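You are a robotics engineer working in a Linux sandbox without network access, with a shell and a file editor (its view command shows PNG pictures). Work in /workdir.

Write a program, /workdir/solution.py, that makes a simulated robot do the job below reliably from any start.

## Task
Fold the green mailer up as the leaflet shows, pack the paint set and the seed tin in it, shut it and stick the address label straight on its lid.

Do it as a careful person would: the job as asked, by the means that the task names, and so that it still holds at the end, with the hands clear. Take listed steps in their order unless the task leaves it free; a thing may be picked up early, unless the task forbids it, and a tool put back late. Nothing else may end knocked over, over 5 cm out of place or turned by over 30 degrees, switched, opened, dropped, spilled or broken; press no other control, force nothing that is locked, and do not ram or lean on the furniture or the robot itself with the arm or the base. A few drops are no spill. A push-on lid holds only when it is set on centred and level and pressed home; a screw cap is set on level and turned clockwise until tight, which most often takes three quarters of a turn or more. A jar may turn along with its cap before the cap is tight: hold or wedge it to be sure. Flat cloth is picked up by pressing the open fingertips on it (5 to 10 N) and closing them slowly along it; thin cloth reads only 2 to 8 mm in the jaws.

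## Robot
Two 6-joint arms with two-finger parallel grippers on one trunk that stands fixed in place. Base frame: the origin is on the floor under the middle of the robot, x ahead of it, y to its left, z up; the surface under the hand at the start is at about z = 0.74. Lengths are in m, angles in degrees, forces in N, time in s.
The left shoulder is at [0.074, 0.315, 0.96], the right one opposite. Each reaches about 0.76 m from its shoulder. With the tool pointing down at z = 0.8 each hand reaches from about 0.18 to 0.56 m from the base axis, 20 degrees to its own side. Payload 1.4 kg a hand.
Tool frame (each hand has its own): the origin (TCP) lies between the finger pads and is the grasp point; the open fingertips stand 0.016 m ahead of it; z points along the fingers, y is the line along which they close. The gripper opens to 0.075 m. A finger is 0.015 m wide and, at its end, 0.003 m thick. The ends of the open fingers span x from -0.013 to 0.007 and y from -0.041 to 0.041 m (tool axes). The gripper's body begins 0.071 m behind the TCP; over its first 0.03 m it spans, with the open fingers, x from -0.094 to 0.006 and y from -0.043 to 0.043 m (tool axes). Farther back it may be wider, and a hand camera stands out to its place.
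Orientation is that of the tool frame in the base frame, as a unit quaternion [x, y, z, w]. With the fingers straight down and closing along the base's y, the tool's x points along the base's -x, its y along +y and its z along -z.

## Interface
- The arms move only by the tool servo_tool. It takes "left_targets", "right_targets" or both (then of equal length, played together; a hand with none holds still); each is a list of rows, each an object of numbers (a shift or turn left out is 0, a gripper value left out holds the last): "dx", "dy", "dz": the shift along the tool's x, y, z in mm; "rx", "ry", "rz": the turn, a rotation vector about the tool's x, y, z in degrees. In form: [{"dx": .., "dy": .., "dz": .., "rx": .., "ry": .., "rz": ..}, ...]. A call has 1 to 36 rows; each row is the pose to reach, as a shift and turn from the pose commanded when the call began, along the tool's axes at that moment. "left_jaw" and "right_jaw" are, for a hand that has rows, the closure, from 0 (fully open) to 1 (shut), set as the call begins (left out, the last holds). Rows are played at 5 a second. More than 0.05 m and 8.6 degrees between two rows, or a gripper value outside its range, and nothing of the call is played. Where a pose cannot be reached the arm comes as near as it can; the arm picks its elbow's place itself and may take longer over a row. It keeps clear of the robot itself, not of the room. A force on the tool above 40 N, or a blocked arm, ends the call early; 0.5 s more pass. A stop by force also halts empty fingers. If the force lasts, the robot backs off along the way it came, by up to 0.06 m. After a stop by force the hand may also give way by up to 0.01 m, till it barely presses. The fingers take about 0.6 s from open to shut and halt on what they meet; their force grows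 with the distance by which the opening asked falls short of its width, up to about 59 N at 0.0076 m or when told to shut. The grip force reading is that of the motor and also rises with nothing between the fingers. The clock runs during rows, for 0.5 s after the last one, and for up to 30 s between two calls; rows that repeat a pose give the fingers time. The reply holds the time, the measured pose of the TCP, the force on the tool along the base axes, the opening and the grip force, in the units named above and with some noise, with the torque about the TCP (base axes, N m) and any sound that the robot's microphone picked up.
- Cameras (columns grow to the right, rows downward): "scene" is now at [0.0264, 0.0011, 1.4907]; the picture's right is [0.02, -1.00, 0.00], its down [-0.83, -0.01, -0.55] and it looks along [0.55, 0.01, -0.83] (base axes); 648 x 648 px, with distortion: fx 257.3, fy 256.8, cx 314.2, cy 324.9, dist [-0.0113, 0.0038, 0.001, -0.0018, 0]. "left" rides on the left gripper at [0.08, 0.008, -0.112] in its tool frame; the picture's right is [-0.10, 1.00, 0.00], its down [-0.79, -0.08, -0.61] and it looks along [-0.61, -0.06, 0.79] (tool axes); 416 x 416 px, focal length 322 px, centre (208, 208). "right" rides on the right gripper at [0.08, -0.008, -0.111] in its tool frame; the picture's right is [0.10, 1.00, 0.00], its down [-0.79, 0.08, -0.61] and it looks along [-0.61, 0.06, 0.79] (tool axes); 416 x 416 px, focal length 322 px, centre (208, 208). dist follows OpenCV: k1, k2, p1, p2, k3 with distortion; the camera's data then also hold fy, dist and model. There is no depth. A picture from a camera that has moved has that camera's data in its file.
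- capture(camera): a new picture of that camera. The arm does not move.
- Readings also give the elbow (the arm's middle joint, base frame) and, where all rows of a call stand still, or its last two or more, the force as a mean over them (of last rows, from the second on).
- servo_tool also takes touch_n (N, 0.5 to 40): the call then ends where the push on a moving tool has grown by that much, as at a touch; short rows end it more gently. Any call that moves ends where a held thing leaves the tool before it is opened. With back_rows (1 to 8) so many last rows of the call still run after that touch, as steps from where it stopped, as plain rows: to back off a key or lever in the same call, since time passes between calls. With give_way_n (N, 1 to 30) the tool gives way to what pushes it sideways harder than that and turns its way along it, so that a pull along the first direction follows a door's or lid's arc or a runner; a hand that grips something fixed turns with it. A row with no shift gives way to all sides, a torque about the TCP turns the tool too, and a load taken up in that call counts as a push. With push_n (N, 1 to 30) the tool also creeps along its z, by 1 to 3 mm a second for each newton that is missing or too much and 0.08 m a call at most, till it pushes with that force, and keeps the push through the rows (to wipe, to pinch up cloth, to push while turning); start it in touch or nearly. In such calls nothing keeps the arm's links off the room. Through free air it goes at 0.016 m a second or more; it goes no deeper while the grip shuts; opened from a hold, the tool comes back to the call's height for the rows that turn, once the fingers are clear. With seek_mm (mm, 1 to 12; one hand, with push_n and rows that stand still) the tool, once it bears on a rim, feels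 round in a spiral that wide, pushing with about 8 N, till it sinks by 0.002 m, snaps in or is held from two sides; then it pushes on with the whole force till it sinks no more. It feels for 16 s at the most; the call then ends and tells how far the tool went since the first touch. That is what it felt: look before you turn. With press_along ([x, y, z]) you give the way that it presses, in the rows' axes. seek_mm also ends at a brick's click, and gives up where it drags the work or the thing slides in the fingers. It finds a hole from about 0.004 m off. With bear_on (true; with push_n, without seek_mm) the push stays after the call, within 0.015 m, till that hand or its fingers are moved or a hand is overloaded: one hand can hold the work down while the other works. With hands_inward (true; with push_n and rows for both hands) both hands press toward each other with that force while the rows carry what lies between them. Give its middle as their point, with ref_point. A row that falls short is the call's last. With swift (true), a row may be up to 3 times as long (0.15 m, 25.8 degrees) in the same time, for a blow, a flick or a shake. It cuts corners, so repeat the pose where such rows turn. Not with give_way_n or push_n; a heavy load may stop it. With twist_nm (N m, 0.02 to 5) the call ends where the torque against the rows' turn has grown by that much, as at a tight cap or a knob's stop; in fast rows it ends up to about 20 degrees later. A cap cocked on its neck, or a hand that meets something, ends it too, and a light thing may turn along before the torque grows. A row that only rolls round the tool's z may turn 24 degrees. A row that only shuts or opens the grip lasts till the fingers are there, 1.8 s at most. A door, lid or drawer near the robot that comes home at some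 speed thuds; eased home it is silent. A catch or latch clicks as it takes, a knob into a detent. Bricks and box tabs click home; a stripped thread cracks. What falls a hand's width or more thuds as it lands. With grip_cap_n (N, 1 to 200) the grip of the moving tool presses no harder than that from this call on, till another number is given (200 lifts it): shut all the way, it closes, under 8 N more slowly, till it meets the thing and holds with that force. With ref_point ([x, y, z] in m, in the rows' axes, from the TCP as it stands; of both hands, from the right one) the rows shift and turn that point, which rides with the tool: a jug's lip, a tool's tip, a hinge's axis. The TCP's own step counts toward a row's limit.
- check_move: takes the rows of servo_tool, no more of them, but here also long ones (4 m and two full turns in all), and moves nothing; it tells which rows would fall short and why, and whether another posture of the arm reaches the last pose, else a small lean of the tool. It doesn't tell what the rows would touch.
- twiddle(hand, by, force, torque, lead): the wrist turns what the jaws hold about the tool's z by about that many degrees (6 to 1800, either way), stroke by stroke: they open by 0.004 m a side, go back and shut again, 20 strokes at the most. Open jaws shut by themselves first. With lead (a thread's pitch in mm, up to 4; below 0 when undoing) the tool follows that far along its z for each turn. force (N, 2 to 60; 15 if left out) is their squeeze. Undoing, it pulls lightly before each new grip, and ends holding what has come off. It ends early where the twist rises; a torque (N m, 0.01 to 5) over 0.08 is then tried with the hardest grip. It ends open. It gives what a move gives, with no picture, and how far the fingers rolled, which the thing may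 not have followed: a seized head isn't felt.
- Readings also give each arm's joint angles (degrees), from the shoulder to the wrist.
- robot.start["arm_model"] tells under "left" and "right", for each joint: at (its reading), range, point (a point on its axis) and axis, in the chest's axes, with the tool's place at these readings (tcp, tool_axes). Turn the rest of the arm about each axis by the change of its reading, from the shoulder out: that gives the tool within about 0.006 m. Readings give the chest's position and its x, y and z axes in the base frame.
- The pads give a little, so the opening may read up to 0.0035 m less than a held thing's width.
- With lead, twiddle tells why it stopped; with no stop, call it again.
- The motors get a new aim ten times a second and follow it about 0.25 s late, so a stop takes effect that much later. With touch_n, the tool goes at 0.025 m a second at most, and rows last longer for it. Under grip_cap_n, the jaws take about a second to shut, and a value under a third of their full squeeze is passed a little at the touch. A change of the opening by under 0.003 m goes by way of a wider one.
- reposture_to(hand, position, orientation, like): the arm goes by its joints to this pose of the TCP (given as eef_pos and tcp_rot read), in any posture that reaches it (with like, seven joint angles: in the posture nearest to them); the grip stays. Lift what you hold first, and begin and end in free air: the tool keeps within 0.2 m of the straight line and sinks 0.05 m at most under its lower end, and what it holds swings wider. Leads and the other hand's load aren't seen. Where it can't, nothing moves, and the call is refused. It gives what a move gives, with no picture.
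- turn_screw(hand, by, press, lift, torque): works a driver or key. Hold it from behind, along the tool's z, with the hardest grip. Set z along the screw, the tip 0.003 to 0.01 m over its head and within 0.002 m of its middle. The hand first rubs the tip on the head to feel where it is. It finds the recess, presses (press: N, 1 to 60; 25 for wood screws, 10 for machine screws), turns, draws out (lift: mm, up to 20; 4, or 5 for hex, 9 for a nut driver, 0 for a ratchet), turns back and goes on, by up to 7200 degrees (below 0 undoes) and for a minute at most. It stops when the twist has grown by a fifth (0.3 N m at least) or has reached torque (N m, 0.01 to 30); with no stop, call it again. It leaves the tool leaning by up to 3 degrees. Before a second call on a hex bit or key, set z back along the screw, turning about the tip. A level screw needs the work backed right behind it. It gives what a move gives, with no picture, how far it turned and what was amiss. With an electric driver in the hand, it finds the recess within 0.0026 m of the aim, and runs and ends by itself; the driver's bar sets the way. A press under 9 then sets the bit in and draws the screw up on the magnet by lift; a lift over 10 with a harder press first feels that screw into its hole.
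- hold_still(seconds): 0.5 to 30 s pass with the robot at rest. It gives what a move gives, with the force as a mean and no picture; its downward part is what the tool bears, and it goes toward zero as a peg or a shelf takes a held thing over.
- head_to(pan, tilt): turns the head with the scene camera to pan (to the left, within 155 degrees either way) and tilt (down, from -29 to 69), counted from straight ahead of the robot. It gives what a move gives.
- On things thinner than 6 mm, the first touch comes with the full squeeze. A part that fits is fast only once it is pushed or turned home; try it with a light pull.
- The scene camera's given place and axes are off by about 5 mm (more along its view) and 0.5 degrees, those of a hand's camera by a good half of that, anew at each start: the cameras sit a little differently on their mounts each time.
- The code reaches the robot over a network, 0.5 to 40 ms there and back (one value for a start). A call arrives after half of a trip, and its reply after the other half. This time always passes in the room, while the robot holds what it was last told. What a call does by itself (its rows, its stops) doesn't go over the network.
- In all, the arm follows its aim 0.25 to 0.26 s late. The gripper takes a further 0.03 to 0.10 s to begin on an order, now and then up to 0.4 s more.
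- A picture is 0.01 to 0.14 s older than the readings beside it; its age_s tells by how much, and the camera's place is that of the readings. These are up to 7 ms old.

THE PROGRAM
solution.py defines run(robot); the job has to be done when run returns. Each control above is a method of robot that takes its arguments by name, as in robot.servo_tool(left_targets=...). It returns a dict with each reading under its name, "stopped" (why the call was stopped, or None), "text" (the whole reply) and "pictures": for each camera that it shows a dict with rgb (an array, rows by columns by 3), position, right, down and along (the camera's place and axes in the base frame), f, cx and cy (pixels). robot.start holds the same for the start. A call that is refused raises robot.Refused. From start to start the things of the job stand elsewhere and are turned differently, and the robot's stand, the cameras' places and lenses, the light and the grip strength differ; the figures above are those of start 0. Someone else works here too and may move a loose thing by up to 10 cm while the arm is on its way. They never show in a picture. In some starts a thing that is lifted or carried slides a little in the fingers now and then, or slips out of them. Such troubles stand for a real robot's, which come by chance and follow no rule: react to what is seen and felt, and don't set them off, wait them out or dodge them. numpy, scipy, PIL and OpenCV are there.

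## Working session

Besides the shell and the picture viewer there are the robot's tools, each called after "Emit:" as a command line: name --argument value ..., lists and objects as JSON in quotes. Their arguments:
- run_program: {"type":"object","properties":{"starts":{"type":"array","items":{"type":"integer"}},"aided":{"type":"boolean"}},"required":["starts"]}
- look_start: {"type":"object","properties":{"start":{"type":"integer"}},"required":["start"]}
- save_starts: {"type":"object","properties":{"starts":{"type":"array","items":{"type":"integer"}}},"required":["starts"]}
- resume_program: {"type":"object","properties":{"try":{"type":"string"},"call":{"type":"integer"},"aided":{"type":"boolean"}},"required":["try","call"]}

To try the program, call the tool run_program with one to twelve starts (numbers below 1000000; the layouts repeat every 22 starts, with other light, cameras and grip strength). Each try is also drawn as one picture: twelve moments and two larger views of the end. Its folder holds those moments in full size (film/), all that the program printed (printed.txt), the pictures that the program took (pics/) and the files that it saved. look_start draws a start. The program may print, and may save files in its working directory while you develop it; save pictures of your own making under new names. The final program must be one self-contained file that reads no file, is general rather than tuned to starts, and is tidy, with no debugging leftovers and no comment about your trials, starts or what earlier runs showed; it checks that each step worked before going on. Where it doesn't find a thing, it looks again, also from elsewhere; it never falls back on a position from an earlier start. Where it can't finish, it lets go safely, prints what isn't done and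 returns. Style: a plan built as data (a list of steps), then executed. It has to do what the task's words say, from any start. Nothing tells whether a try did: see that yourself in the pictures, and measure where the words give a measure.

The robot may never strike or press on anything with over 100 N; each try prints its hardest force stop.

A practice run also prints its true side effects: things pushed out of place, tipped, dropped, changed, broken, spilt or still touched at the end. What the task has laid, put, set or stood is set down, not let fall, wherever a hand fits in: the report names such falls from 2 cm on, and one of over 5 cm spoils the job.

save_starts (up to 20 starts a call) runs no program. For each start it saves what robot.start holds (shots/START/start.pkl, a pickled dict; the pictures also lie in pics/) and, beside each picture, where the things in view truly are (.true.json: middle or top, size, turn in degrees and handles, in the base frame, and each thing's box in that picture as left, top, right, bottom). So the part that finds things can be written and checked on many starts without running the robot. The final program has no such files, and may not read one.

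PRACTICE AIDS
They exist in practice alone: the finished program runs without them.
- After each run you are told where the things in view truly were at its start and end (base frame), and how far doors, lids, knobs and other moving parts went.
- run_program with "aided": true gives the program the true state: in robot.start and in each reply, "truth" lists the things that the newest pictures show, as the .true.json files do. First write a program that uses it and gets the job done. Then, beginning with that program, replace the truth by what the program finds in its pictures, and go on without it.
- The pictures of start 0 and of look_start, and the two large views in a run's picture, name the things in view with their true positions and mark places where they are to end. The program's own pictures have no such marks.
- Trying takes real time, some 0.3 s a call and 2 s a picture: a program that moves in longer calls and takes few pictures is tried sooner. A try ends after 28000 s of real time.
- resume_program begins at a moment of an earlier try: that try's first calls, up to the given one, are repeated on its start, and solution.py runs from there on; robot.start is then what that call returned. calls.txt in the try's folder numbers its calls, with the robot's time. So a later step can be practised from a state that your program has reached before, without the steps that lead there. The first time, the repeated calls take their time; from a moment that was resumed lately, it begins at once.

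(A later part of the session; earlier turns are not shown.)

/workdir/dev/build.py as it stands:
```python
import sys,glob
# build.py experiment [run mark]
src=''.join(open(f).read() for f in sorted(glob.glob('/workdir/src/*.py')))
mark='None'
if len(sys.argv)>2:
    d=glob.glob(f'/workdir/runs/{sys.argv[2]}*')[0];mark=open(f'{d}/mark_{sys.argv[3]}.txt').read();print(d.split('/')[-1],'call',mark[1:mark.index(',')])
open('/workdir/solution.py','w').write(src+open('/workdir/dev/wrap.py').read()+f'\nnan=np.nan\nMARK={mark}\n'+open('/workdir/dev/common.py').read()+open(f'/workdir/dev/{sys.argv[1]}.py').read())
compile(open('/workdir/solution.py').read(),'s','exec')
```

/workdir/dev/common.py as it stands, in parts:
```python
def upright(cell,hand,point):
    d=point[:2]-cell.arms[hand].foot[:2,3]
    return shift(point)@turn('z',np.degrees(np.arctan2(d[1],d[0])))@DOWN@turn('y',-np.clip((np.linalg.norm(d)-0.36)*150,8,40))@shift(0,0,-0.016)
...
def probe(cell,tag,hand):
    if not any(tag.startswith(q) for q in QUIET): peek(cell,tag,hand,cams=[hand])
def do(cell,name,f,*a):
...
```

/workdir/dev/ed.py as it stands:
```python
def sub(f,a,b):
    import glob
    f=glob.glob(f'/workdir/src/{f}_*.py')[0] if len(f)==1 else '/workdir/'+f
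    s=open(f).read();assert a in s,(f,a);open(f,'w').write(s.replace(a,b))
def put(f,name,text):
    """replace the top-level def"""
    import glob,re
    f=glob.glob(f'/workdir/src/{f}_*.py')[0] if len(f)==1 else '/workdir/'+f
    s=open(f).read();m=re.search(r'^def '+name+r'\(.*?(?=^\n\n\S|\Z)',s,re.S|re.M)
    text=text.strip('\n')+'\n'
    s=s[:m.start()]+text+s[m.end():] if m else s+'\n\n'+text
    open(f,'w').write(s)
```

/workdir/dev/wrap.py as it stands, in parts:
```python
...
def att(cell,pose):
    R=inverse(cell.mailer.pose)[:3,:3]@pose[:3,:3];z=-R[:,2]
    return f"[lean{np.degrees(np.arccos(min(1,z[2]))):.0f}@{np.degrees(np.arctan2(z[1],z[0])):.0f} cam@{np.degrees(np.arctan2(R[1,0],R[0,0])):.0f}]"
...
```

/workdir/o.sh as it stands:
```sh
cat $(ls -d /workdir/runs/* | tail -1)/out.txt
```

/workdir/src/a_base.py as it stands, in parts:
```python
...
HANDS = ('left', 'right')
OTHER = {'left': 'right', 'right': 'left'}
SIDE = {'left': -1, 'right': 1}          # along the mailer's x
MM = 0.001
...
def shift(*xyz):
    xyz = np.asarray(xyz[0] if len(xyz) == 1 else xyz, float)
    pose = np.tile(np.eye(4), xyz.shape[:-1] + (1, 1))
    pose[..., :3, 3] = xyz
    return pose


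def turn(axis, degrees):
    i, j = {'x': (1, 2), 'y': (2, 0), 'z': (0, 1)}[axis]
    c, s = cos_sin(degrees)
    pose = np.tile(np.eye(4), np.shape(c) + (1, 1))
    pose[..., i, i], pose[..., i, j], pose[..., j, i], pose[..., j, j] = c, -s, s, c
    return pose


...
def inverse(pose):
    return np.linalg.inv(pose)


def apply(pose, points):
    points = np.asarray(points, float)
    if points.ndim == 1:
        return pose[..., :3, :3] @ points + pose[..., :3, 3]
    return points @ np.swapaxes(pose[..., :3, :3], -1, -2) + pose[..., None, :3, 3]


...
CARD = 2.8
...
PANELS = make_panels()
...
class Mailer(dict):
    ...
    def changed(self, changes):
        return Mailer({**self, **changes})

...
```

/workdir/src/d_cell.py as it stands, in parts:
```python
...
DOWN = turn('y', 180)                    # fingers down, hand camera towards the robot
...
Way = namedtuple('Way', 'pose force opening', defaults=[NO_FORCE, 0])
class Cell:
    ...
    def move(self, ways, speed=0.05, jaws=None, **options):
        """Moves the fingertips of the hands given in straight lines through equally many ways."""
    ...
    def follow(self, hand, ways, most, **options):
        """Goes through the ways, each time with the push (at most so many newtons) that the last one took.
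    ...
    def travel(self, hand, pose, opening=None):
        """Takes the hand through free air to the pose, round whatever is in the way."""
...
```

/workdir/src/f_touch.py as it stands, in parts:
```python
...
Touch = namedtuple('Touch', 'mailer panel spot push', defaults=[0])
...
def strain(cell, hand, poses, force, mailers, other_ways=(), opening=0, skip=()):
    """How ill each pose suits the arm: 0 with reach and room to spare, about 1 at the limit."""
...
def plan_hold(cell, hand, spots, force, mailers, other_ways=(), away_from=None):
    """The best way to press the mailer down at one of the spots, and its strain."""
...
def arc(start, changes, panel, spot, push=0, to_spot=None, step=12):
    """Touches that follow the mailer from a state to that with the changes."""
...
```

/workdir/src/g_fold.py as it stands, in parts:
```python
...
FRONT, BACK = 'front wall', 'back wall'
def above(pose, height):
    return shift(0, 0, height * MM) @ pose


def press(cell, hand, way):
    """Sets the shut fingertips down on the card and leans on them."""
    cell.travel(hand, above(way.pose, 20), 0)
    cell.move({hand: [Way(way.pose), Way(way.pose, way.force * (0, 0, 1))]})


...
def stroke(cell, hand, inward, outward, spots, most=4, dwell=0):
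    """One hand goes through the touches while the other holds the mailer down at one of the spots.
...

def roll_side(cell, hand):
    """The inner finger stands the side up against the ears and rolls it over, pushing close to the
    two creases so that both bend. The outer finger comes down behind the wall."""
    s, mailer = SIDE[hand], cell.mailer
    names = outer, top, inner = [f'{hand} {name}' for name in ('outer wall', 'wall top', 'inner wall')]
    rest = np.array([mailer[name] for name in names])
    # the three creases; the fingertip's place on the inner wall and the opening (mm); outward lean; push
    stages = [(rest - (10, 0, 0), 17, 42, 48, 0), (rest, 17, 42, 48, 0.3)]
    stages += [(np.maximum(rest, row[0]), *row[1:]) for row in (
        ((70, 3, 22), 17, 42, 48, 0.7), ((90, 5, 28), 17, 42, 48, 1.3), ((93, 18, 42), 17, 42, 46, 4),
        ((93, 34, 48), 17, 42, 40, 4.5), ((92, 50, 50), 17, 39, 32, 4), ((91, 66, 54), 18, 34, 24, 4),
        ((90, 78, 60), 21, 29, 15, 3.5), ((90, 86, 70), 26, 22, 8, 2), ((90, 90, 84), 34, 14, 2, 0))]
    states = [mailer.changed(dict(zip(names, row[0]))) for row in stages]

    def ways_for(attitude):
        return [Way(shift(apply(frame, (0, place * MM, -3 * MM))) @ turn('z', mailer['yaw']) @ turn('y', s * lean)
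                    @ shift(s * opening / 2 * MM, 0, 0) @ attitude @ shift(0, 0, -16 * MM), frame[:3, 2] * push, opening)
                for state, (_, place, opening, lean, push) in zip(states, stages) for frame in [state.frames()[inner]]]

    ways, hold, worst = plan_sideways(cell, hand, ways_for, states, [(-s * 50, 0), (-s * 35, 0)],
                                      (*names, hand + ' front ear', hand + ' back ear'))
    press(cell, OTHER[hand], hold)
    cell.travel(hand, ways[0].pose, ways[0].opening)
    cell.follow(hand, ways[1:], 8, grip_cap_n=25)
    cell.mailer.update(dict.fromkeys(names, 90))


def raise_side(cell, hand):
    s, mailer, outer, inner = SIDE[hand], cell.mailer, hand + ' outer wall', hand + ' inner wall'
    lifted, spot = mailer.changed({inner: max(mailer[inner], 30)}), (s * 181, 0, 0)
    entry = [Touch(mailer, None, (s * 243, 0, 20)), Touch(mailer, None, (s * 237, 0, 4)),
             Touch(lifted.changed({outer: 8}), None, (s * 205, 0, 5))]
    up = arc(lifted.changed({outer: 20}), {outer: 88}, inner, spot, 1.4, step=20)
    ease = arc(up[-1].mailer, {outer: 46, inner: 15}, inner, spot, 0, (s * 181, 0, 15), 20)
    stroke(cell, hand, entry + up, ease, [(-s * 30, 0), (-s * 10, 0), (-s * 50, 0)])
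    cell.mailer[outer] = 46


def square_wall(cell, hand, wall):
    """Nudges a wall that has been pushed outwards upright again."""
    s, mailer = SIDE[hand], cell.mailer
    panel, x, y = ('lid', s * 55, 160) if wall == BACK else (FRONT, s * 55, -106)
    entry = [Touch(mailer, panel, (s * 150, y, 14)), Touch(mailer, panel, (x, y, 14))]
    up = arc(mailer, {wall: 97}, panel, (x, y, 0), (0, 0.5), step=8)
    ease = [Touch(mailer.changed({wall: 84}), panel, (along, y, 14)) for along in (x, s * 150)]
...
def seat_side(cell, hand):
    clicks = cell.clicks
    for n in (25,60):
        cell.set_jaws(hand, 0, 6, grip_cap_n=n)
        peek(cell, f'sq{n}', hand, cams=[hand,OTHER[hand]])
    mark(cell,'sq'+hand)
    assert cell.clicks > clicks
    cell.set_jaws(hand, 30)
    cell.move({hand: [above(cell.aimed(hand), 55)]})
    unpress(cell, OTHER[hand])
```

```bash
cd /workdir && python3 - <<'E'
import sys;sys.path.insert(0,'dev')
from ed import *
put('f','plan_sideways','''
def best_ways(cell, hand, options, mailers, other_ways=(), skip=()):
    """Of several lists of ways (the preferred ones first), that with the least strain, and that strain."""
    costs = np.max([strain(cell, hand, np.array([way.pose for way in ways]), ways[0].force, [mailer], other_ways,
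                           ways[0].opening, skip) for ways, mailer in zip(zip(*options), mailers)], 0)
    best = (costs + np.linspace(0, 0.3, len(options))).argmin()
    print('best', best, round(costs[best], 2), att(cell, options[best][-1].pose))
    return options[best], costs[best]
''')
put('g','roll_side','''
def draw_ears(cell, hand, square, other_ways):
    """A finger on each of this side's ears draws the front and back walls upright."""
    s, mailer, ears = SIDE[hand], cell.mailer, (hand + ' front ear', hand + ' back ear')

    def way(state, lean, push):
        frames = state.frames()
        a, b = [apply(frames[ear] @ inverse(PANELS[ear].hinge), np.array([s * 123, y, CARD / 2]) * MM)
                for ear, y in zip(ears, (-113, 113))]
        return Way(shift((a + b) / 2) @ turn('z', mailer['yaw'] + 90 - 90 * s) @ turn('y', lean) @ DOWN @ shift(13 * MM, 0, -7 * MM),
                   np.array([0, 0, -push]), np.linalg.norm(a - b) / MM - 4)

    options = [[way(mailer, lean, 1.5), way(square, lean, 7)] for lean in (40, 35, 45, 30, 25, 20)]
    (first, last), worst = best_ways(cell, hand, options, [mailer, square], other_ways, ears)
    cell.travel(hand, above(first.pose, 15), first.opening)
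    cell.move({hand: [first, Way(first.pose, last.force / 2)]}, speed=0.025)
    probe(cell, 'on', hand)
    cell.move({hand: [last] * 3}, jaws={hand: last.opening - 3}, grip_cap_n=8)
    probe(cell, 'drawn', hand)


def roll_side(cell, hand):
    """The inner finger stands the side up against the ears and rolls it over, pushing close to the
    two creases so that both bend. The outer finger comes down behind the wall."""
    s, mailer = SIDE[hand], cell.mailer
    names = outer, top, inner = [f'{hand} {name}' for name in ('outer wall', 'wall top', 'inner wall')]
    rest = np.array([mailer[name] for name in names])
    # the three creases; the fingertip's place on the inner wall and the opening (mm); outward lean; push
    stages = [(rest - (10, 0, 0), 17, 42, 48, 0), (rest, 17, 42, 48, 0.3)]
    stages += [(np.maximum(rest, row[0]), *row[1:]) for row in (
        ((70, 3, 22), 17, 42, 48, 0.7), ((90, 5, 28), 17, 42, 48, 1.3), ((93, 18, 42), 17, 42, 46, 4),
        ((93, 36, 46), 17, 42, 40, 4.5), ((92, 54, 46), 17, 39, 32, 4.5), ((91, 72, 48), 17, 34, 24, 4.5),
        ((90, 88, 50), 18, 29, 15, 4.5), ((90, 92, 64), 21, 22, 8, 3), ((90, 90, 84), 26, 14, 2, 0))]
    states = [mailer.changed({FRONT: 90, BACK: 90, **dict(zip(names, row[0]))}) for row in stages]
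    options = [[Way(shift(apply(frame, (0, place * MM, -3 * MM))) @ turn('z', mailer['yaw']) @ turn('y', s * lean)
                    @ shift(s * opening / 2 * MM, 0, 0) @ turn('z', 90) @ DOWN @ turn('y', -tilt) @ shift(0, 0, -16 * MM),
                    frame[:3, 2] * push, opening)
                for state, (_, place, opening, lean, push) in zip(states, stages) for frame in [state.frames()[inner]]]
               for tilt in (25, 30, 35, 40, 45, 50)]
    ways, worst = best_ways(cell, hand, options, states, skip=(*names, hand + ' front ear', hand + ' back ear'))
    if mailer[OTHER[hand] + ' wall top'] < 80:
        draw_ears(cell, OTHER[hand], states[-1], ways[-3:])
    else:
        hold, cost = plan_hold(cell, OTHER[hand], [(-s * 50, 0), (-s * 35, 0)], np.array([0, 0, -10]), states[-1:], ways[-3:])
        press(cell, OTHER[hand], hold)
    cell.mailer = states[1]
    cell.travel(hand, ways[0].pose, ways[0].opening)
    cell.follow(hand, ways[1:], 8, grip_cap_n=25)
    cell.mailer.update(dict.fromkeys(names, 90))
''')
sub('g',"    clicks = cell.clicks\n    for n in (25,60)","    clicks = (hand == 'right')\n    for n in (25,60)")
E
cat > dev/f10.py <<'E'
QUIET=[]
def main(cell):
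  for h in HANDS:
    if h=='right': QUIET.append('f');do(cell,'r'+h,raise_side,h);QUIET.clear()
    assert cell.mailer[h+' outer wall']>30
    roll_side(cell,h)
    do(cell,'s'+h,seat_side,h)
E
python3 dev/build.py f10 051 rleft;python3 dev/fake.py | grep -v ' #[0-9]* '
```

```text
051_start16 call 784
best 4 0.03 [lean45@-92 cam@-88]
best 2 1.28 [lean45@0 cam@180]
[('main', 1404), ('do', 1391), ('seat_side', 1263)] AssertionError()
 cpu 1
```

Emit:
resume_program --try "051_start16" --call 784 --aided true

```text
start 16: the program ran to its end; ended at 1178 s after 33 calls; force stops 0; side effects: kit box right front ear is still touched; kit box right back ear is still touched; kit box left inner is still touched; picture: runs/052_start16/film.png
truly, at the start (base frame, m): green mailer middle [0.44, 0.021, 0.741], turned -94.0 degrees; paint set middle [0.459, 0.448, 0.758], turned 6.0 degrees; green mailer inside top [0.444, 0.021, 0.743], turned -94.0 degrees; seed tin middle [0.468, 0.358, 0.758], turned 6.0 degrees; address label middle [0.467, -0.293, 0.815], turned -100.0 degrees; green mailer left front ear middle [0.36, 0.141, 0.741], turned to -0.0 degrees (shut 90.0, open 0.0); green mailer left wall top middle [0.45, 0.181, 0.741], turned to 0.0 degrees (shut 90.0, open 0.0); green mailer left inner wall middle [0.452, 0.215, 0.741], turned to 0.0 degrees (shut 90.0, open 0.0); green mailer left outer wall middle [0.447, 0.146, 0.741], turned to -0.0 degrees (shut 90.0, open 0.0); green mailer front wall middle [0.352, 0.026, 0.741], turned to 0.0 degrees (shut 90.0, open 0.0); green mailer left back ear middle [0.533, 0.13, 0.741], turned to 0.0 degrees (shut 90.0, open 0.0); label feeder middle [0.511, -0.301, 0.777], turned -100.0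 degrees; gift board middle [0.464, 0.4, 0.744], turned 6.0 degrees; green mailer back wall middle [0.528, 0.016, 0.741], turned to -0.0 degrees (shut 90.0, open 0.0); green mailer right inner wall middle [0.428, -0.173, 0.741], turned to 0.0 degrees (shut 90.0, open 0.0); green mailer right front ear middle [0.346, -0.088, 0.741], turned to -0.0 degrees (shut 90.0, open 0.0)
truly, at the end (base frame, m): green mailer middle [0.408, -0.025, 0.741], turned -91.0 degrees; green mailer inside top [0.412, -0.026, 0.743], turned -91.0 degrees; seed tin middle [0.468, 0.358, 0.758], turned 6.0 degrees; green mailer left wall top middle [0.41, 0.1, 0.8], turned to 1.9 degrees (shut 90.0, open 0.0); green mailer left outer wall middle [0.41, 0.083, 0.769], turned to 61.3 degrees (shut 90.0, open 0.0); green mailer left front ear middle [0.379, 0.066, 0.771], turned to 88.5 degrees (shut 90.0, open 0.0); green mailer right back ear middle [0.442, -0.102, 0.772], turned to 125.1 degrees (shut 90.0, open 0.0); green mailer right front ear middle [0.371, -0.1, 0.771], turned to 126.4 degrees (shut 90.0, open 0.0); green mailer left inner wall middle [0.411, 0.113, 0.831], turned to 3.6 degrees (shut 90.0, open 0.0); green mailer left back ear middle [0.441, 0.065, 0.772], turned to 87.2 degrees (shut 90.0, open 0.0); green mailer right lid wing middle [0.464, -0.132, 0.86], turned to -1.1 degrees (shut 90.0, open 0.0); green mailer back wall middle [0.464, -0.027, 0.773], turned to 89.5 degrees (shut 90.0, open 0.0); green mailer front wall middle [0.352, -0.024, 0.773], turned to 92.3 degrees (shut 90.0, open 0.0); green mailer right outer wall middle [0.405, -0.15, 0.742], turned to 0.6 degrees (shut 90.0, open 0.0); green mailer lid middle [0.466, -0.027, 0.859], turned to -1.3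 degrees (shut 90.0, open 0.0); green mailer right wall top middle [0.404, -0.185, 0.742], turned to -0.3 degrees (shut 90.0, open 0.0)
truly, parts that move: green mailer left front ear turns from 90 (shut) to 0 (open) degrees: -0 at the start, -0 to 89.5 on the way, 88.5 at the end; green mailer left wall top turns from 90 (shut) to 0 (open) degrees: 0 at the start, -8 to 6.7 on the way, 1.9 at the end; green mailer left inner wall turns from 90 (shut) to 0 (open) degrees: 0 at the start, -11.4 to 32.6 on the way, 3.6 at the end; green mailer left outer wall turns from 90 (shut) to 0 (open) degrees: -0 at the start, -0 to 88.9 on the way, 61.3 at the end; green mailer front wall turns from 90 (shut) to 0 (open) degrees: 0 at the start, 0 to 92.3 on the way, 92.3 at the end; green mailer left back ear turns from 90 (shut) to 0 (open) degrees: 0 at the start, 0 to 89.4 on the way, 87.2 at the end; green mailer back wall turns from 90 (shut) to 0 (open) degrees: -0 at the start, -0 to 89.5 on the way, 89.5 at the end; green mailer right inner wall turns from 90 (shut) to 0 (open) degrees: 0 at the start, 0 to 17.3 on the way, 17.3 at the end
```

```bash
cd /workdir && sh o.sh | cut -c1-150
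```

```text
best 4 0.03 [lean45@-92 cam@-88]
best 2 1.28 [lean45@0 cam@180]
1161 #789 on r[80,1,67] e[1,-1,1] F[-0.8,0.3,-3.9] w62 x=406 y=10 yaw=-96 F=84 B=80 Li=23 Rfe=90 Rbe=85 Ri=17
1162 #792 drawn r[81,1,61] e[2,1,-1] F[-0.7,-0.2,-7.7] w41 F=89 B=87
1168 #797 f l[-171,-3,45] e[1,-1,0] F[-0.1,-0.5,-0.0] w41 Lfe=85 Lbe=85 Lo=42
1170 #800 f l[-140,0,66] e[-8,1,-4] F[2.7,0.3,0.0] w41 Lfe=87 Lbe=87 Lo=69 Lt=-4 Li=8 Lw=25 Rfe=92 Rbe=88
1171 #803 f l[-103,-12,60] e[-2,-10,-12] F[3.5,0.6,-1.3] w41 x=401 y=-15 yaw=-93 F=92 Lfe=89 Lbe=88 Lo=76 Li=-7 Lw=28 Rfe=126 Rbe=121
1172 #806 f l[-89,-15,55] e[0,-14,-12] F[3.6,1.6,-5.6] w42 y=-20 yaw=-91 B=89 Lo=85 Lt=-8 Li=-11 Lw=47 Rbe=124
1173 #809 f l[-87,-14,56] e[-1,-12,-6] F[4.9,5.9,-12.7] w42 Lo=89 Lw=59
1176 #813 sq25 l[-98,-37,22] e[-12,-36,-39] F[1.3,1.5,-2.1] w0 Lo=61 Lt=2 Li=4
1178 #817 sq60 l[-98,-37,22] e[-12,-36,-39] F[1.3,1.5,-2.1] w0 
1178 #817 == sqleft 
[('main', 1404), ('do', 1391), ('seat_side', 1263)] AssertionError()
```

```bash
cd /workdir && python3 - <<'E'
import sys;sys.path.insert(0,'dev')
from ed import *
sub('g',"np.array([s * 123, y,","np.array([s * 128, y,")
sub('g',"zip(ears, (-113, 113))","zip(ears, (-110, 110))")
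sub('g',"""    cell.move({hand: [first, Way(first.pose, last.force / 2)]}, speed=0.025)
    probe(cell, 'on', hand)
    cell.move({hand: [last] * 3}, jaws={hand: last.opening - 3}, grip_cap_n=8)
    probe(cell, 'drawn', hand)
""","""    cell.move({hand: [first, Way(first.pose, last.force * 0.8)]}, speed=0.025)
    probe(cell, 'on', hand)
    return last
""")
sub('g',"""    if mailer[OTHER[hand] + ' wall top'] < 80:
        draw_ears(cell, OTHER[hand], states[-1], ways[-3:])
""","""    loose = mailer[OTHER[hand] + ' wall top'] < 80
    if loose:
        drawn = draw_ears(cell, OTHER[hand], states[-1], ways[-3:])
""")
sub('g',"""    cell.mailer = states[1]
    cell.travel(hand, ways[0].pose, ways[0].opening)
    cell.follow(hand, ways[1:], 8, grip_cap_n=25)
""","""    cell.travel(hand, ways[0].pose, ways[0].opening)
    cell.follow(hand, ways[1:4], 3)
    if loose:
        cell.move({OTHER[hand]: [drawn] * 3}, jaws={OTHER[hand]: drawn.opening - 4}, grip_cap_n=8)
        probe(cell, 'drawn', OTHER[hand])
    cell.follow(hand, ways[4:], 8, grip_cap_n=25)
""")
E
python3 dev/build.py f10 051 rleft
```

```text
051_start16 call 784
```

Emit:
resume_program --try "051_start16" --call 784 --aided true

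```text
start 16: the program ran to its end; ended at 1182 s after 48 calls; force stops 0; side effects: kit box left side is still touched; kit box left inner is still touched; kit box right front ear is still touched; kit box right back ear is still touched; picture: runs/053_start16/film.png
truly, at the start (base frame, m): green mailer middle [0.44, 0.021, 0.741], turned -94.0 degrees; paint set middle [0.459, 0.448, 0.758], turned 6.0 degrees; green mailer inside top [0.444, 0.021, 0.743], turned -94.0 degrees; seed tin middle [0.468, 0.358, 0.758], turned 6.0 degrees; address label middle [0.467, -0.293, 0.815], turned -100.0 degrees; green mailer left front ear middle [0.36, 0.141, 0.741], turned to -0.0 degrees (shut 90.0, open 0.0); green mailer left wall top middle [0.45, 0.181, 0.741], turned to 0.0 degrees (shut 90.0, open 0.0); green mailer left inner wall middle [0.452, 0.215, 0.741], turned to 0.0 degrees (shut 90.0, open 0.0); green mailer left outer wall middle [0.447, 0.146, 0.741], turned to -0.0 degrees (shut 90.0, open 0.0); green mailer front wall middle [0.352, 0.026, 0.741], turned to 0.0 degrees (shut 90.0, open 0.0); green mailer left back ear middle [0.533, 0.13, 0.741], turned to 0.0 degrees (shut 90.0, open 0.0); label feeder middle [0.511, -0.301, 0.777], turned -100.0 degrees; gift board middle [0.464, 0.4, 0.744], turned 6.0 degrees; green mailer back wall middle [0.528, 0.016, 0.741], turned to -0.0 degrees (shut 90.0, open 0.0); green mailer right inner wall middle [0.428, -0.173, 0.741], turned to 0.0 degrees (shut 90.0, open 0.0); green mailer right front ear middle [0.346, -0.088, 0.741], turned to -0.0 degrees (shut 90.0, open 0.0)
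truly, at the end (base frame, m): green mailer middle [0.416, 0.007, 0.741], turned -96.0 degrees; green mailer inside top [0.419, 0.006, 0.743], turned -96.0 degrees; green mailer left wall top middle [0.426, 0.096, 0.807], turned to 46.7 degrees (shut 90.0, open 0.0); green mailer left inner wall middle [0.425, 0.091, 0.778], turned to 127.1 degrees (shut 90.0, open 0.0); green mailer left outer wall middle [0.426, 0.099, 0.773], turned to 90.5 degrees (shut 90.0, open 0.0); green mailer left front ear middle [0.393, 0.1, 0.772], turned to 90.1 degrees (shut 90.0, open 0.0); green mailer right front ear middle [0.373, -0.08, 0.772], turned to 88.7 degrees (shut 90.0, open 0.0); green mailer right back ear middle [0.439, -0.089, 0.773], turned to 84.5 degrees (shut 90.0, open 0.0); green mailer right outer wall middle [0.401, -0.118, 0.742], turned to 0.1 degrees (shut 90.0, open 0.0); green mailer right lid wing middle [0.469, -0.105, 0.859], turned to -1.1 degrees (shut 90.0, open 0.0); green mailer left lid wing middle [0.483, 0.103, 0.86], turned to 22.4 degrees (shut 90.0, open 0.0); green mailer right wall top middle [0.398, -0.152, 0.742], turned to -0.3 degrees (shut 90.0, open 0.0); green mailer front wall middle [0.358, 0.013, 0.773], turned to 88.2 degrees (shut 90.0, open 0.0); green mailer back wall middle [0.474, 0.0, 0.773], turned to 85.6 degrees (shut 90.0, open 0.0); green mailer right inner wall middle [0.394, -0.185, 0.751], turned to 17.3 degrees (shut 90.0, open 0.0); green mailer lid middle [0.48, -0.001, 0.859], turned to 0.2 degrees (shut 90.0, open 0.0)
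truly, parts that move: green mailer left front ear turns from 90 (shut) to 0 (open) degrees: -0 at the start, -0 to 96.9 on the way, 90.1 at the end; green mailer left wall top turns from 90 (shut) to 0 (open) degrees: 0 at the start, 0 to 46.7 on the way, 46.7 at the end; green mailer left inner wall turns from 90 (shut) to 0 (open) degrees: 0 at the start, 0 to 133.8 on the way, 127.1 at the end; green mailer left outer wall turns from 90 (shut) to 0 (open) degrees: -0 at the start, -0 to 91.1 on the way, 90.5 at the end; green mailer front wall turns from 90 (shut) to 0 (open) degrees: 0 at the start, 0 to 88.2 on the way, 88.2 at the end; green mailer left back ear turns from 90 (shut) to 0 (open) degrees: 0 at the start, 0 to 94.4 on the way, 90 at the end; green mailer back wall turns from 90 (shut) to 0 (open) degrees: -0 at the start, -0 to 85.6 on the way, 85.6 at the end; green mailer right inner wall turns from 90 (shut) to 0 (open) degrees: 0 at the start, 0 to 17.3 on the way, 17.3 at the end
```

```bash
cd /workdir && sh o.sh | cut -c1-150
```

```text
best 4 0.03 [lean45@-92 cam@-88]
best 2 1.26 [lean45@0 cam@180]
1161 #789 on r[79,0,64] e[0,-2,0] F[0.0,0.4,-5.8] w51 x=406 y=10 yaw=-96 F=83 B=80 Li=23 Rfe=91 Rbe=87 Ri=17
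1167 #794 f l[-171,-2,45] e[1,-1,0] F[-0.0,0.0,-0.0] w42 Lfe=85 Lbe=85 Lo=42
1168 #797 f l[-134,-4,69] e[-1,-2,-1] F[1.8,1.0,-1.2] w42 Lo=72 Lw=22
1170 #800 f l[-100,-8,67] e[1,-6,-5] F[2.5,0.7,-1.1] w42 Lfe=97 Lbe=94 Lo=91 Lt=9 Li=33
1171 #803 drawn r[80,0,59] e[1,0,0] F[-0.4,-0.2,-7.8] w34 Lfe=92 Lbe=91
1172 #806 f l[-87,-1,67] e[2,0,0] F[0.5,-1.2,-2.6] w42 y=8 Lfe=90 Lt=16 Li=50 Rfe=93
1173 #809 f l[-86,0,64] e[0,1,2] F[0.4,-0.1,-3.3] w42 Lt=21 Li=59
1174 #812 f l[-87,0,62] e[-1,1,3] F[0.6,1.2,-5.5] w39 Lt=23 Li=75
1175 #815 f l[-96,0,52] e[-10,2,-3] F[-1.2,-0.7,-4.4] w34 Lbe=89 Lo=87 Lt=21 Li=117
1176 #818 f l[-93,1,52] e[-6,2,1] F[-1.7,0.9,-4.8] w29 Lt=20 Li=123
1177 #821 f l[-90,2,49] e[-4,3,2] F[-2.1,-0.1,-2.1] w22 y=11 Lo=89 Li=132 Rfe=89 Rbe=85
1178 #824 f l[-88,3,47] e[0,4,7] F[1.1,2.6,-4.1] w15 Lt=26 Li=134
1180 #828 sq25 l[-88,3,47] e[0,4,7] F[1.4,2.6,-4.4] w13 Lt=34 Li=131
1182 #832 sq60 l[-90,3,47] e[-2,4,7] F[1.7,2.8,-4.6] w10 x=408 Lt=47 Li=127
1182 #832 == sqleft 
[('main', 1407), ('do', 1394), ('seat_side', 1266)] AssertionError()
```

```bash
cd /workdir && python3 - <<'E'
import sys;sys.path.insert(0,'dev')
from ed import *
put('g','raise_side','''
def raise_side(cell, hand):
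    """Stands the side up against the ears, and there breaks the crease on top of the outer wall."""
    s, mailer = SIDE[hand], cell.mailer
    outer, top, inner = (f'{hand} {name}' for name in ('outer wall', 'wall top', 'inner wall'))
    lifted, spot = mailer.changed({top: 4, inner: max(mailer[inner], 28)}), (s * 178, 0, 0)
    entry = [Touch(mailer, None, (s * 243, 0, 20)), Touch(mailer, None, (s * 237, 0, 4)),
             Touch(lifted.changed({outer: 8}), None, (s * 205, 0, 5))]
    backed = 97 + 0.15 * (180 - mailer[FRONT] - mailer[BACK])
    up = arc(lifted.changed({outer: 20}), {outer: 92}, inner, spot, 1.5, step=20)
    over = [Touch(mailer.changed(dict(zip((outer, top, inner), angles))), inner, spot, push)
            for *angles, push in ((backed, 10, 32, 3.5), (backed, 22, 38, 5), (backed - 3, 38, 42, 5),
                                  (86, 52, 45, 5), (72, 64, 45, 5.5))]
    ease = arc(over[-1].mailer, {outer: 50, top: 38, inner: 27}, inner, spot, 0, (s * 178, 0, 18), 20)
    stroke(cell, hand, entry + up + over, ease, [(-s * 30, 0), (-s * 10, 0)], 8, 8)
    cell.mailer.update({outer: 50, top: 37, inner: 27})
''')
sub('g',"""    stages = [(rest - (10, 0, 0), 17, 42, 48, 0), (rest, 17, 42, 48, 0.3)]
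    stages += [(np.maximum(rest, row[0]), *row[1:]) for row in (
        ((70, 3, 22), 17, 42, 48, 0.7), ((90, 5, 28), 17, 42, 48, 1.3), ((93, 18, 42), 17, 42, 46, 4),
        ((93, 36, 46), 17, 42, 40, 4.5), ((92, 54, 46), 17, 39, 32, 4.5), ((91, 72, 48), 17, 34, 24, 4.5),
        ((90, 88, 50), 18, 29, 15, 4.5), ((90, 92, 64), 21, 22, 8, 3), ((90, 90, 84), 26, 14, 2, 0))]
""","""    stages = [(rest - (12, 0, 0), 17, 42, 48, 0), (rest, 17, 42, 48, 0.3),
              ((72, *rest[1:] + (6, 3)), 17, 42, 48, 1.2), ((91, *rest[1:] + (12, 6)), 17, 42, 44, 2.4),
              ((91, 62, 44), 17, 37, 32, 4.5), ((91, 77, 47), 17, 33, 24, 4.5), ((90, 91, 50), 18, 28, 15, 4.5),
              ((90, 93, 64), 21, 22, 8, 3), ((90, 90, 84), 26, 14, 2, 0)]
""")
E
cat > dev/f10.py <<'E'
QUIET=['a']
def main(cell):
  do(cell,'pl',prise_side,'left')
  do(cell,'pr',prise_side,'right')
  for h in HANDS:
    do(cell,'r'+h,raise_side,h)
    assert cell.mailer[h+' outer wall']>30
    roll_side(cell,h)
    do(cell,'s'+h,seat_side,h)
E
python3 dev/build.py f10 046 rf;python3 dev/fake.py | grep -v ' #[0-9]* '
```

```text
046_start16 call 503
     misfit
     misfit
raise_side strain 0.37 hold [lean20@-60 cam@-76] [30. -0.] push [lean40@-162 cam@-74] [lean60@-180 cam@-82] [lean60@-167 cam@-68]
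     misfit
best 4 0.02 [lean45@-92 cam@-88]
best 0 1.3 [lean40@0 cam@-180]
[('main', 1414), ('do', 1399), ('seat_side', 1271)] AssertionError()
 cpu 18
```

Emit:
resume_program --try "046_start16" --call 503 --aided true

```text
start 16: the program ran to its end; ended at 1072 s after 227 calls; force stops 0; side effects: kit box left side is still touched; kit box left inner is still touched; kit box right front ear is still touched; kit box right back ear is still touched; picture: runs/054_start16/film.png
truly, at the start (base frame, m): green mailer middle [0.44, 0.021, 0.741], turned -94.0 degrees; paint set middle [0.459, 0.448, 0.758], turned 6.0 degrees; green mailer inside top [0.444, 0.021, 0.743], turned -94.0 degrees; seed tin middle [0.468, 0.358, 0.758], turned 6.0 degrees; address label middle [0.467, -0.293, 0.815], turned -100.0 degrees; green mailer left front ear middle [0.36, 0.141, 0.741], turned to -0.0 degrees (shut 90.0, open 0.0); green mailer left wall top middle [0.45, 0.181, 0.741], turned to 0.0 degrees (shut 90.0, open 0.0); green mailer left inner wall middle [0.452, 0.215, 0.741], turned to 0.0 degrees (shut 90.0, open 0.0); green mailer left outer wall middle [0.447, 0.146, 0.741], turned to -0.0 degrees (shut 90.0, open 0.0); green mailer front wall middle [0.352, 0.026, 0.741], turned to 0.0 degrees (shut 90.0, open 0.0); green mailer left back ear middle [0.533, 0.13, 0.741], turned to 0.0 degrees (shut 90.0, open 0.0); label feeder middle [0.511, -0.301, 0.777], turned -100.0 degrees; gift board middle [0.464, 0.4, 0.744], turned 6.0 degrees; green mailer back wall middle [0.528, 0.016, 0.741], turned to -0.0 degrees (shut 90.0, open 0.0); green mailer right inner wall middle [0.428, -0.173, 0.741], turned to 0.0 degrees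 (shut 90.0, open 0.0); green mailer right front ear middle [0.346, -0.088, 0.741], turned to -0.0 degrees (shut 90.0, open 0.0)
truly, at the end (base frame, m): green mailer middle [0.417, 0.012, 0.742], turned -96.0 degrees; green mailer inside top [0.421, 0.012, 0.743], turned -96.0 degrees; green mailer left wall top middle [0.426, 0.101, 0.805], turned to 86.9 degrees (shut 90.0, open 0.0); green mailer left inner wall middle [0.425, 0.089, 0.775], turned to 76.6 degrees (shut 90.0, open 0.0); green mailer left outer wall middle [0.426, 0.105, 0.773], turned to 90.4 degrees (shut 90.0, open 0.0); green mailer left front ear middle [0.392, 0.105, 0.774], turned to 90.0 degrees (shut 90.0, open 0.0); green mailer right back ear middle [0.44, -0.087, 0.772], turned to 75.4 degrees (shut 90.0, open 0.0); green mailer right front ear middle [0.373, -0.078, 0.774], turned to 80.0 degrees (shut 90.0, open 0.0); green mailer right outer wall middle [0.404, -0.112, 0.742], turned to 0.2 degrees (shut 90.0, open 0.0); green mailer right lid wing middle [0.467, -0.099, 0.86], turned to -1.2 degrees (shut 90.0, open 0.0); green mailer left lid wing middle [0.479, 0.11, 0.86], turned to 22.4 degrees (shut 90.0, open 0.0); green mailer right wall top middle [0.401, -0.147, 0.742], turned to -1.4 degrees (shut 90.0, open 0.0); green mailer front wall middle [0.358, 0.018, 0.773], turned to 84.6 degrees (shut 90.0, open 0.0); green mailer back wall middle [0.474, 0.006, 0.773], turned to 88.0 degrees (shut 90.0, open 0.0); green mailer right inner wall middle [0.397, -0.18, 0.75], turned to 16.7 degrees (shut 90.0, open 0.0); green mailer lid middle [0.477, 0.006, 0.859], turned to 0.3 degrees (shut 90.0, open 0.0)
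truly, parts that move: green mailer left front ear turns from 90 (shut) to 0 (open) degrees: -0 at the start, -9.7 to 142 on the way, 90 at the end; green mailer left wall top turns from 90 (shut) to 0 (open) degrees: 0 at the start, -5.2 to 92 on the way, 86.9 at the end; green mailer left inner wall turns from 90 (shut) to 0 (open) degrees: 0 at the start, 0 to 76.6 on the way, 76.6 at the end; green mailer left outer wall turns from 90 (shut) to 0 (open) degrees: -0 at the start, -0.1 to 98.9 on the way, 90.4 at the end; green mailer front wall turns from 90 (shut) to 0 (open) degrees: 0 at the start, 0 to 139.6 on the way, 84.6 at the end; green mailer left back ear turns from 90 (shut) to 0 (open) degrees: 0 at the start, -1.1 to 142.6 on the way, 90 at the end; green mailer back wall turns from 90 (shut) to 0 (open) degrees: -0 at the start, -0 to 140.7 on the way, 88 at the end; green mailer right inner wall turns from 90 (shut) to 0 (open) degrees: 0 at the start, 0 to 45.1 on the way, 16.7 at the end
```

```bash
cd /workdir && sh o.sh | cut -c1-150
```

```text
915 #566 == pl x=405 yaw=-96 Lfe=84 Lbe=85 Li=20 Lw=22 Rfe=87 Rbe=83
     misfit Ri-4
987 #633 == pr x=408 y=10 Rt=-2 Ri=16
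     misfit Ri-4
raise_side strain 0.37 hold [lean20@-60 cam@-76] [30.  0.] push [lean40@-162 cam@-74] [lean60@-180 cam@-82] [lean60@-167 cam@-68]
1010 #642 f l[-236,-1,7] e[1,-1,0] F[-0.3,-0.3,0.1] w0 F=80 B=68
1011 #645 f l[-209,1,9] e[-4,1,0] F[1.3,0.4,-0.8] w0 Li=27
1013 #648 f l[-174,0,36] e[-1,0,1] F[2.2,0.3,0.7] w0 Lo=15 Lt=6 Li=37
1014 #651 f l[-155,-1,59] e[3,-1,2] F[0.8,-0.9,1.5] w0 Lo=36
1016 #654 f l[-136,-1,74] e[2,-1,-1] F[0.4,-0.6,0.8] w0 Lo=54 Li=34
1017 #657 f l[-114,0,82] e[-2,0,-2] F[1.3,0.3,0.1] w0 Lo=70 Lt=5
1019 #660 f l[-86,-1,84] e[0,-1,-2] F[0.8,-0.3,-0.1] w0 Lfe=90 Lbe=90 Lo=90 Li=32
1020 #663 f l[-73,-1,79] e[-5,-1,-3] F[4.8,1.1,-2.5] w0 Lfe=131 Lbe=107 Lo=96 Lt=12 Li=40
1020 #666 f l[-68,-1,74] e[-5,-1,-4] F[4.7,1.2,-5.7] w0 F=76 Lfe=140 Lbe=116 Lo=99 Lt=20 Li=46
1021 #669 f l[-68,0,71] e[-4,0,-3] F[1.9,-0.0,-7.2] w0 F=74 Lfe=132 Lt=29 Li=49
1022 #672 f l[-77,1,72] e[0,1,-2] F[-0.6,0.2,-7.3] w0 Lfe=100 Lbe=99 Lo=93 Lt=31
1023 #675 f l[-93,0,71] e[-1,0,-1] F[0.1,0.3,-8.1] w0 Lfe=85 Lbe=85 Lo=77 Lt=48
1032 #677 dwelt l[-95,0,69] e[-2,0,-3] F[0.5,0.5,-7.8] w0 Lo=76 Lt=58 Li=44
1046 #688 == rleft Lo=51 Lt=32 Li=27
     misfit Lt+5 Li-5
best 4 0.03 [lean45@-92 cam@-88]
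best 2 1.24 [lean45@0 cam@-180]
1052 #693 on r[79,3,68] e[0,-2,-1] F[1.0,-0.3,-5.5] w75 B=66 Rbe=86
1057 #698 f l[-145,-2,59] e[1,-1,0] F[-0.3,-0.6,-0.1] w42 Lo=54
1058 #701 f l[-115,-2,66] e[-1,-1,0] F[1.4,0.7,-1.5] w42 Lo=77
1059 #704 f l[-89,-2,60] e[-2,-1,-2] F[1.5,0.6,-3.6] w42 Lfe=95 Lbe=96 Lo=90 Lt=46 Li=37
1062 #707 drawn r[79,2,59] e[0,2,0] F[0.2,-0.0,-7.2] w31 Lfe=90 Lbe=90
1064 #710 f l[-93,-2,52] e[-8,-1,-5] F[0.3,0.6,-5.0] w37 Lo=86 Lt=76 Li=46
1064 #713 f l[-94,-2,51] e[-9,0,-2] F[-0.5,1.6,-5.8] w33 Lt=84 Li=51
1066 #716 f l[-96,-1,50] e[-10,0,0] F[-2.0,1.5,-6.0] w28 y=13 Lo=88 Lt=91 Li=56 Rfe=86 Rbe=82
1067 #719 f l[-95,1,47] e[-8,3,1] F[-1.9,0.7,-3.2] w24 y=16 Li=58 Rfe=82 Rbe=77
1069 #722 f l[-93,2,45] e[-5,3,4] F[1.4,1.5,-2.7] w16 Li=71 Rfe=80 Rbe=75
1071 #726 sq25 l[-92,2,45] e[-4,3,4] F[1.3,1.5,-2.7] w16 Lo=90 Li=73
1072 #730 sq60 l[-92,2,45] e[-4,3,4] F[1.3,1.3,-2.7] w16 Lt=87 Li=77
1072 #730 == sqleft 
[('main', 1414), ('do', 1399), ('seat_side', 1271)] AssertionError()
```

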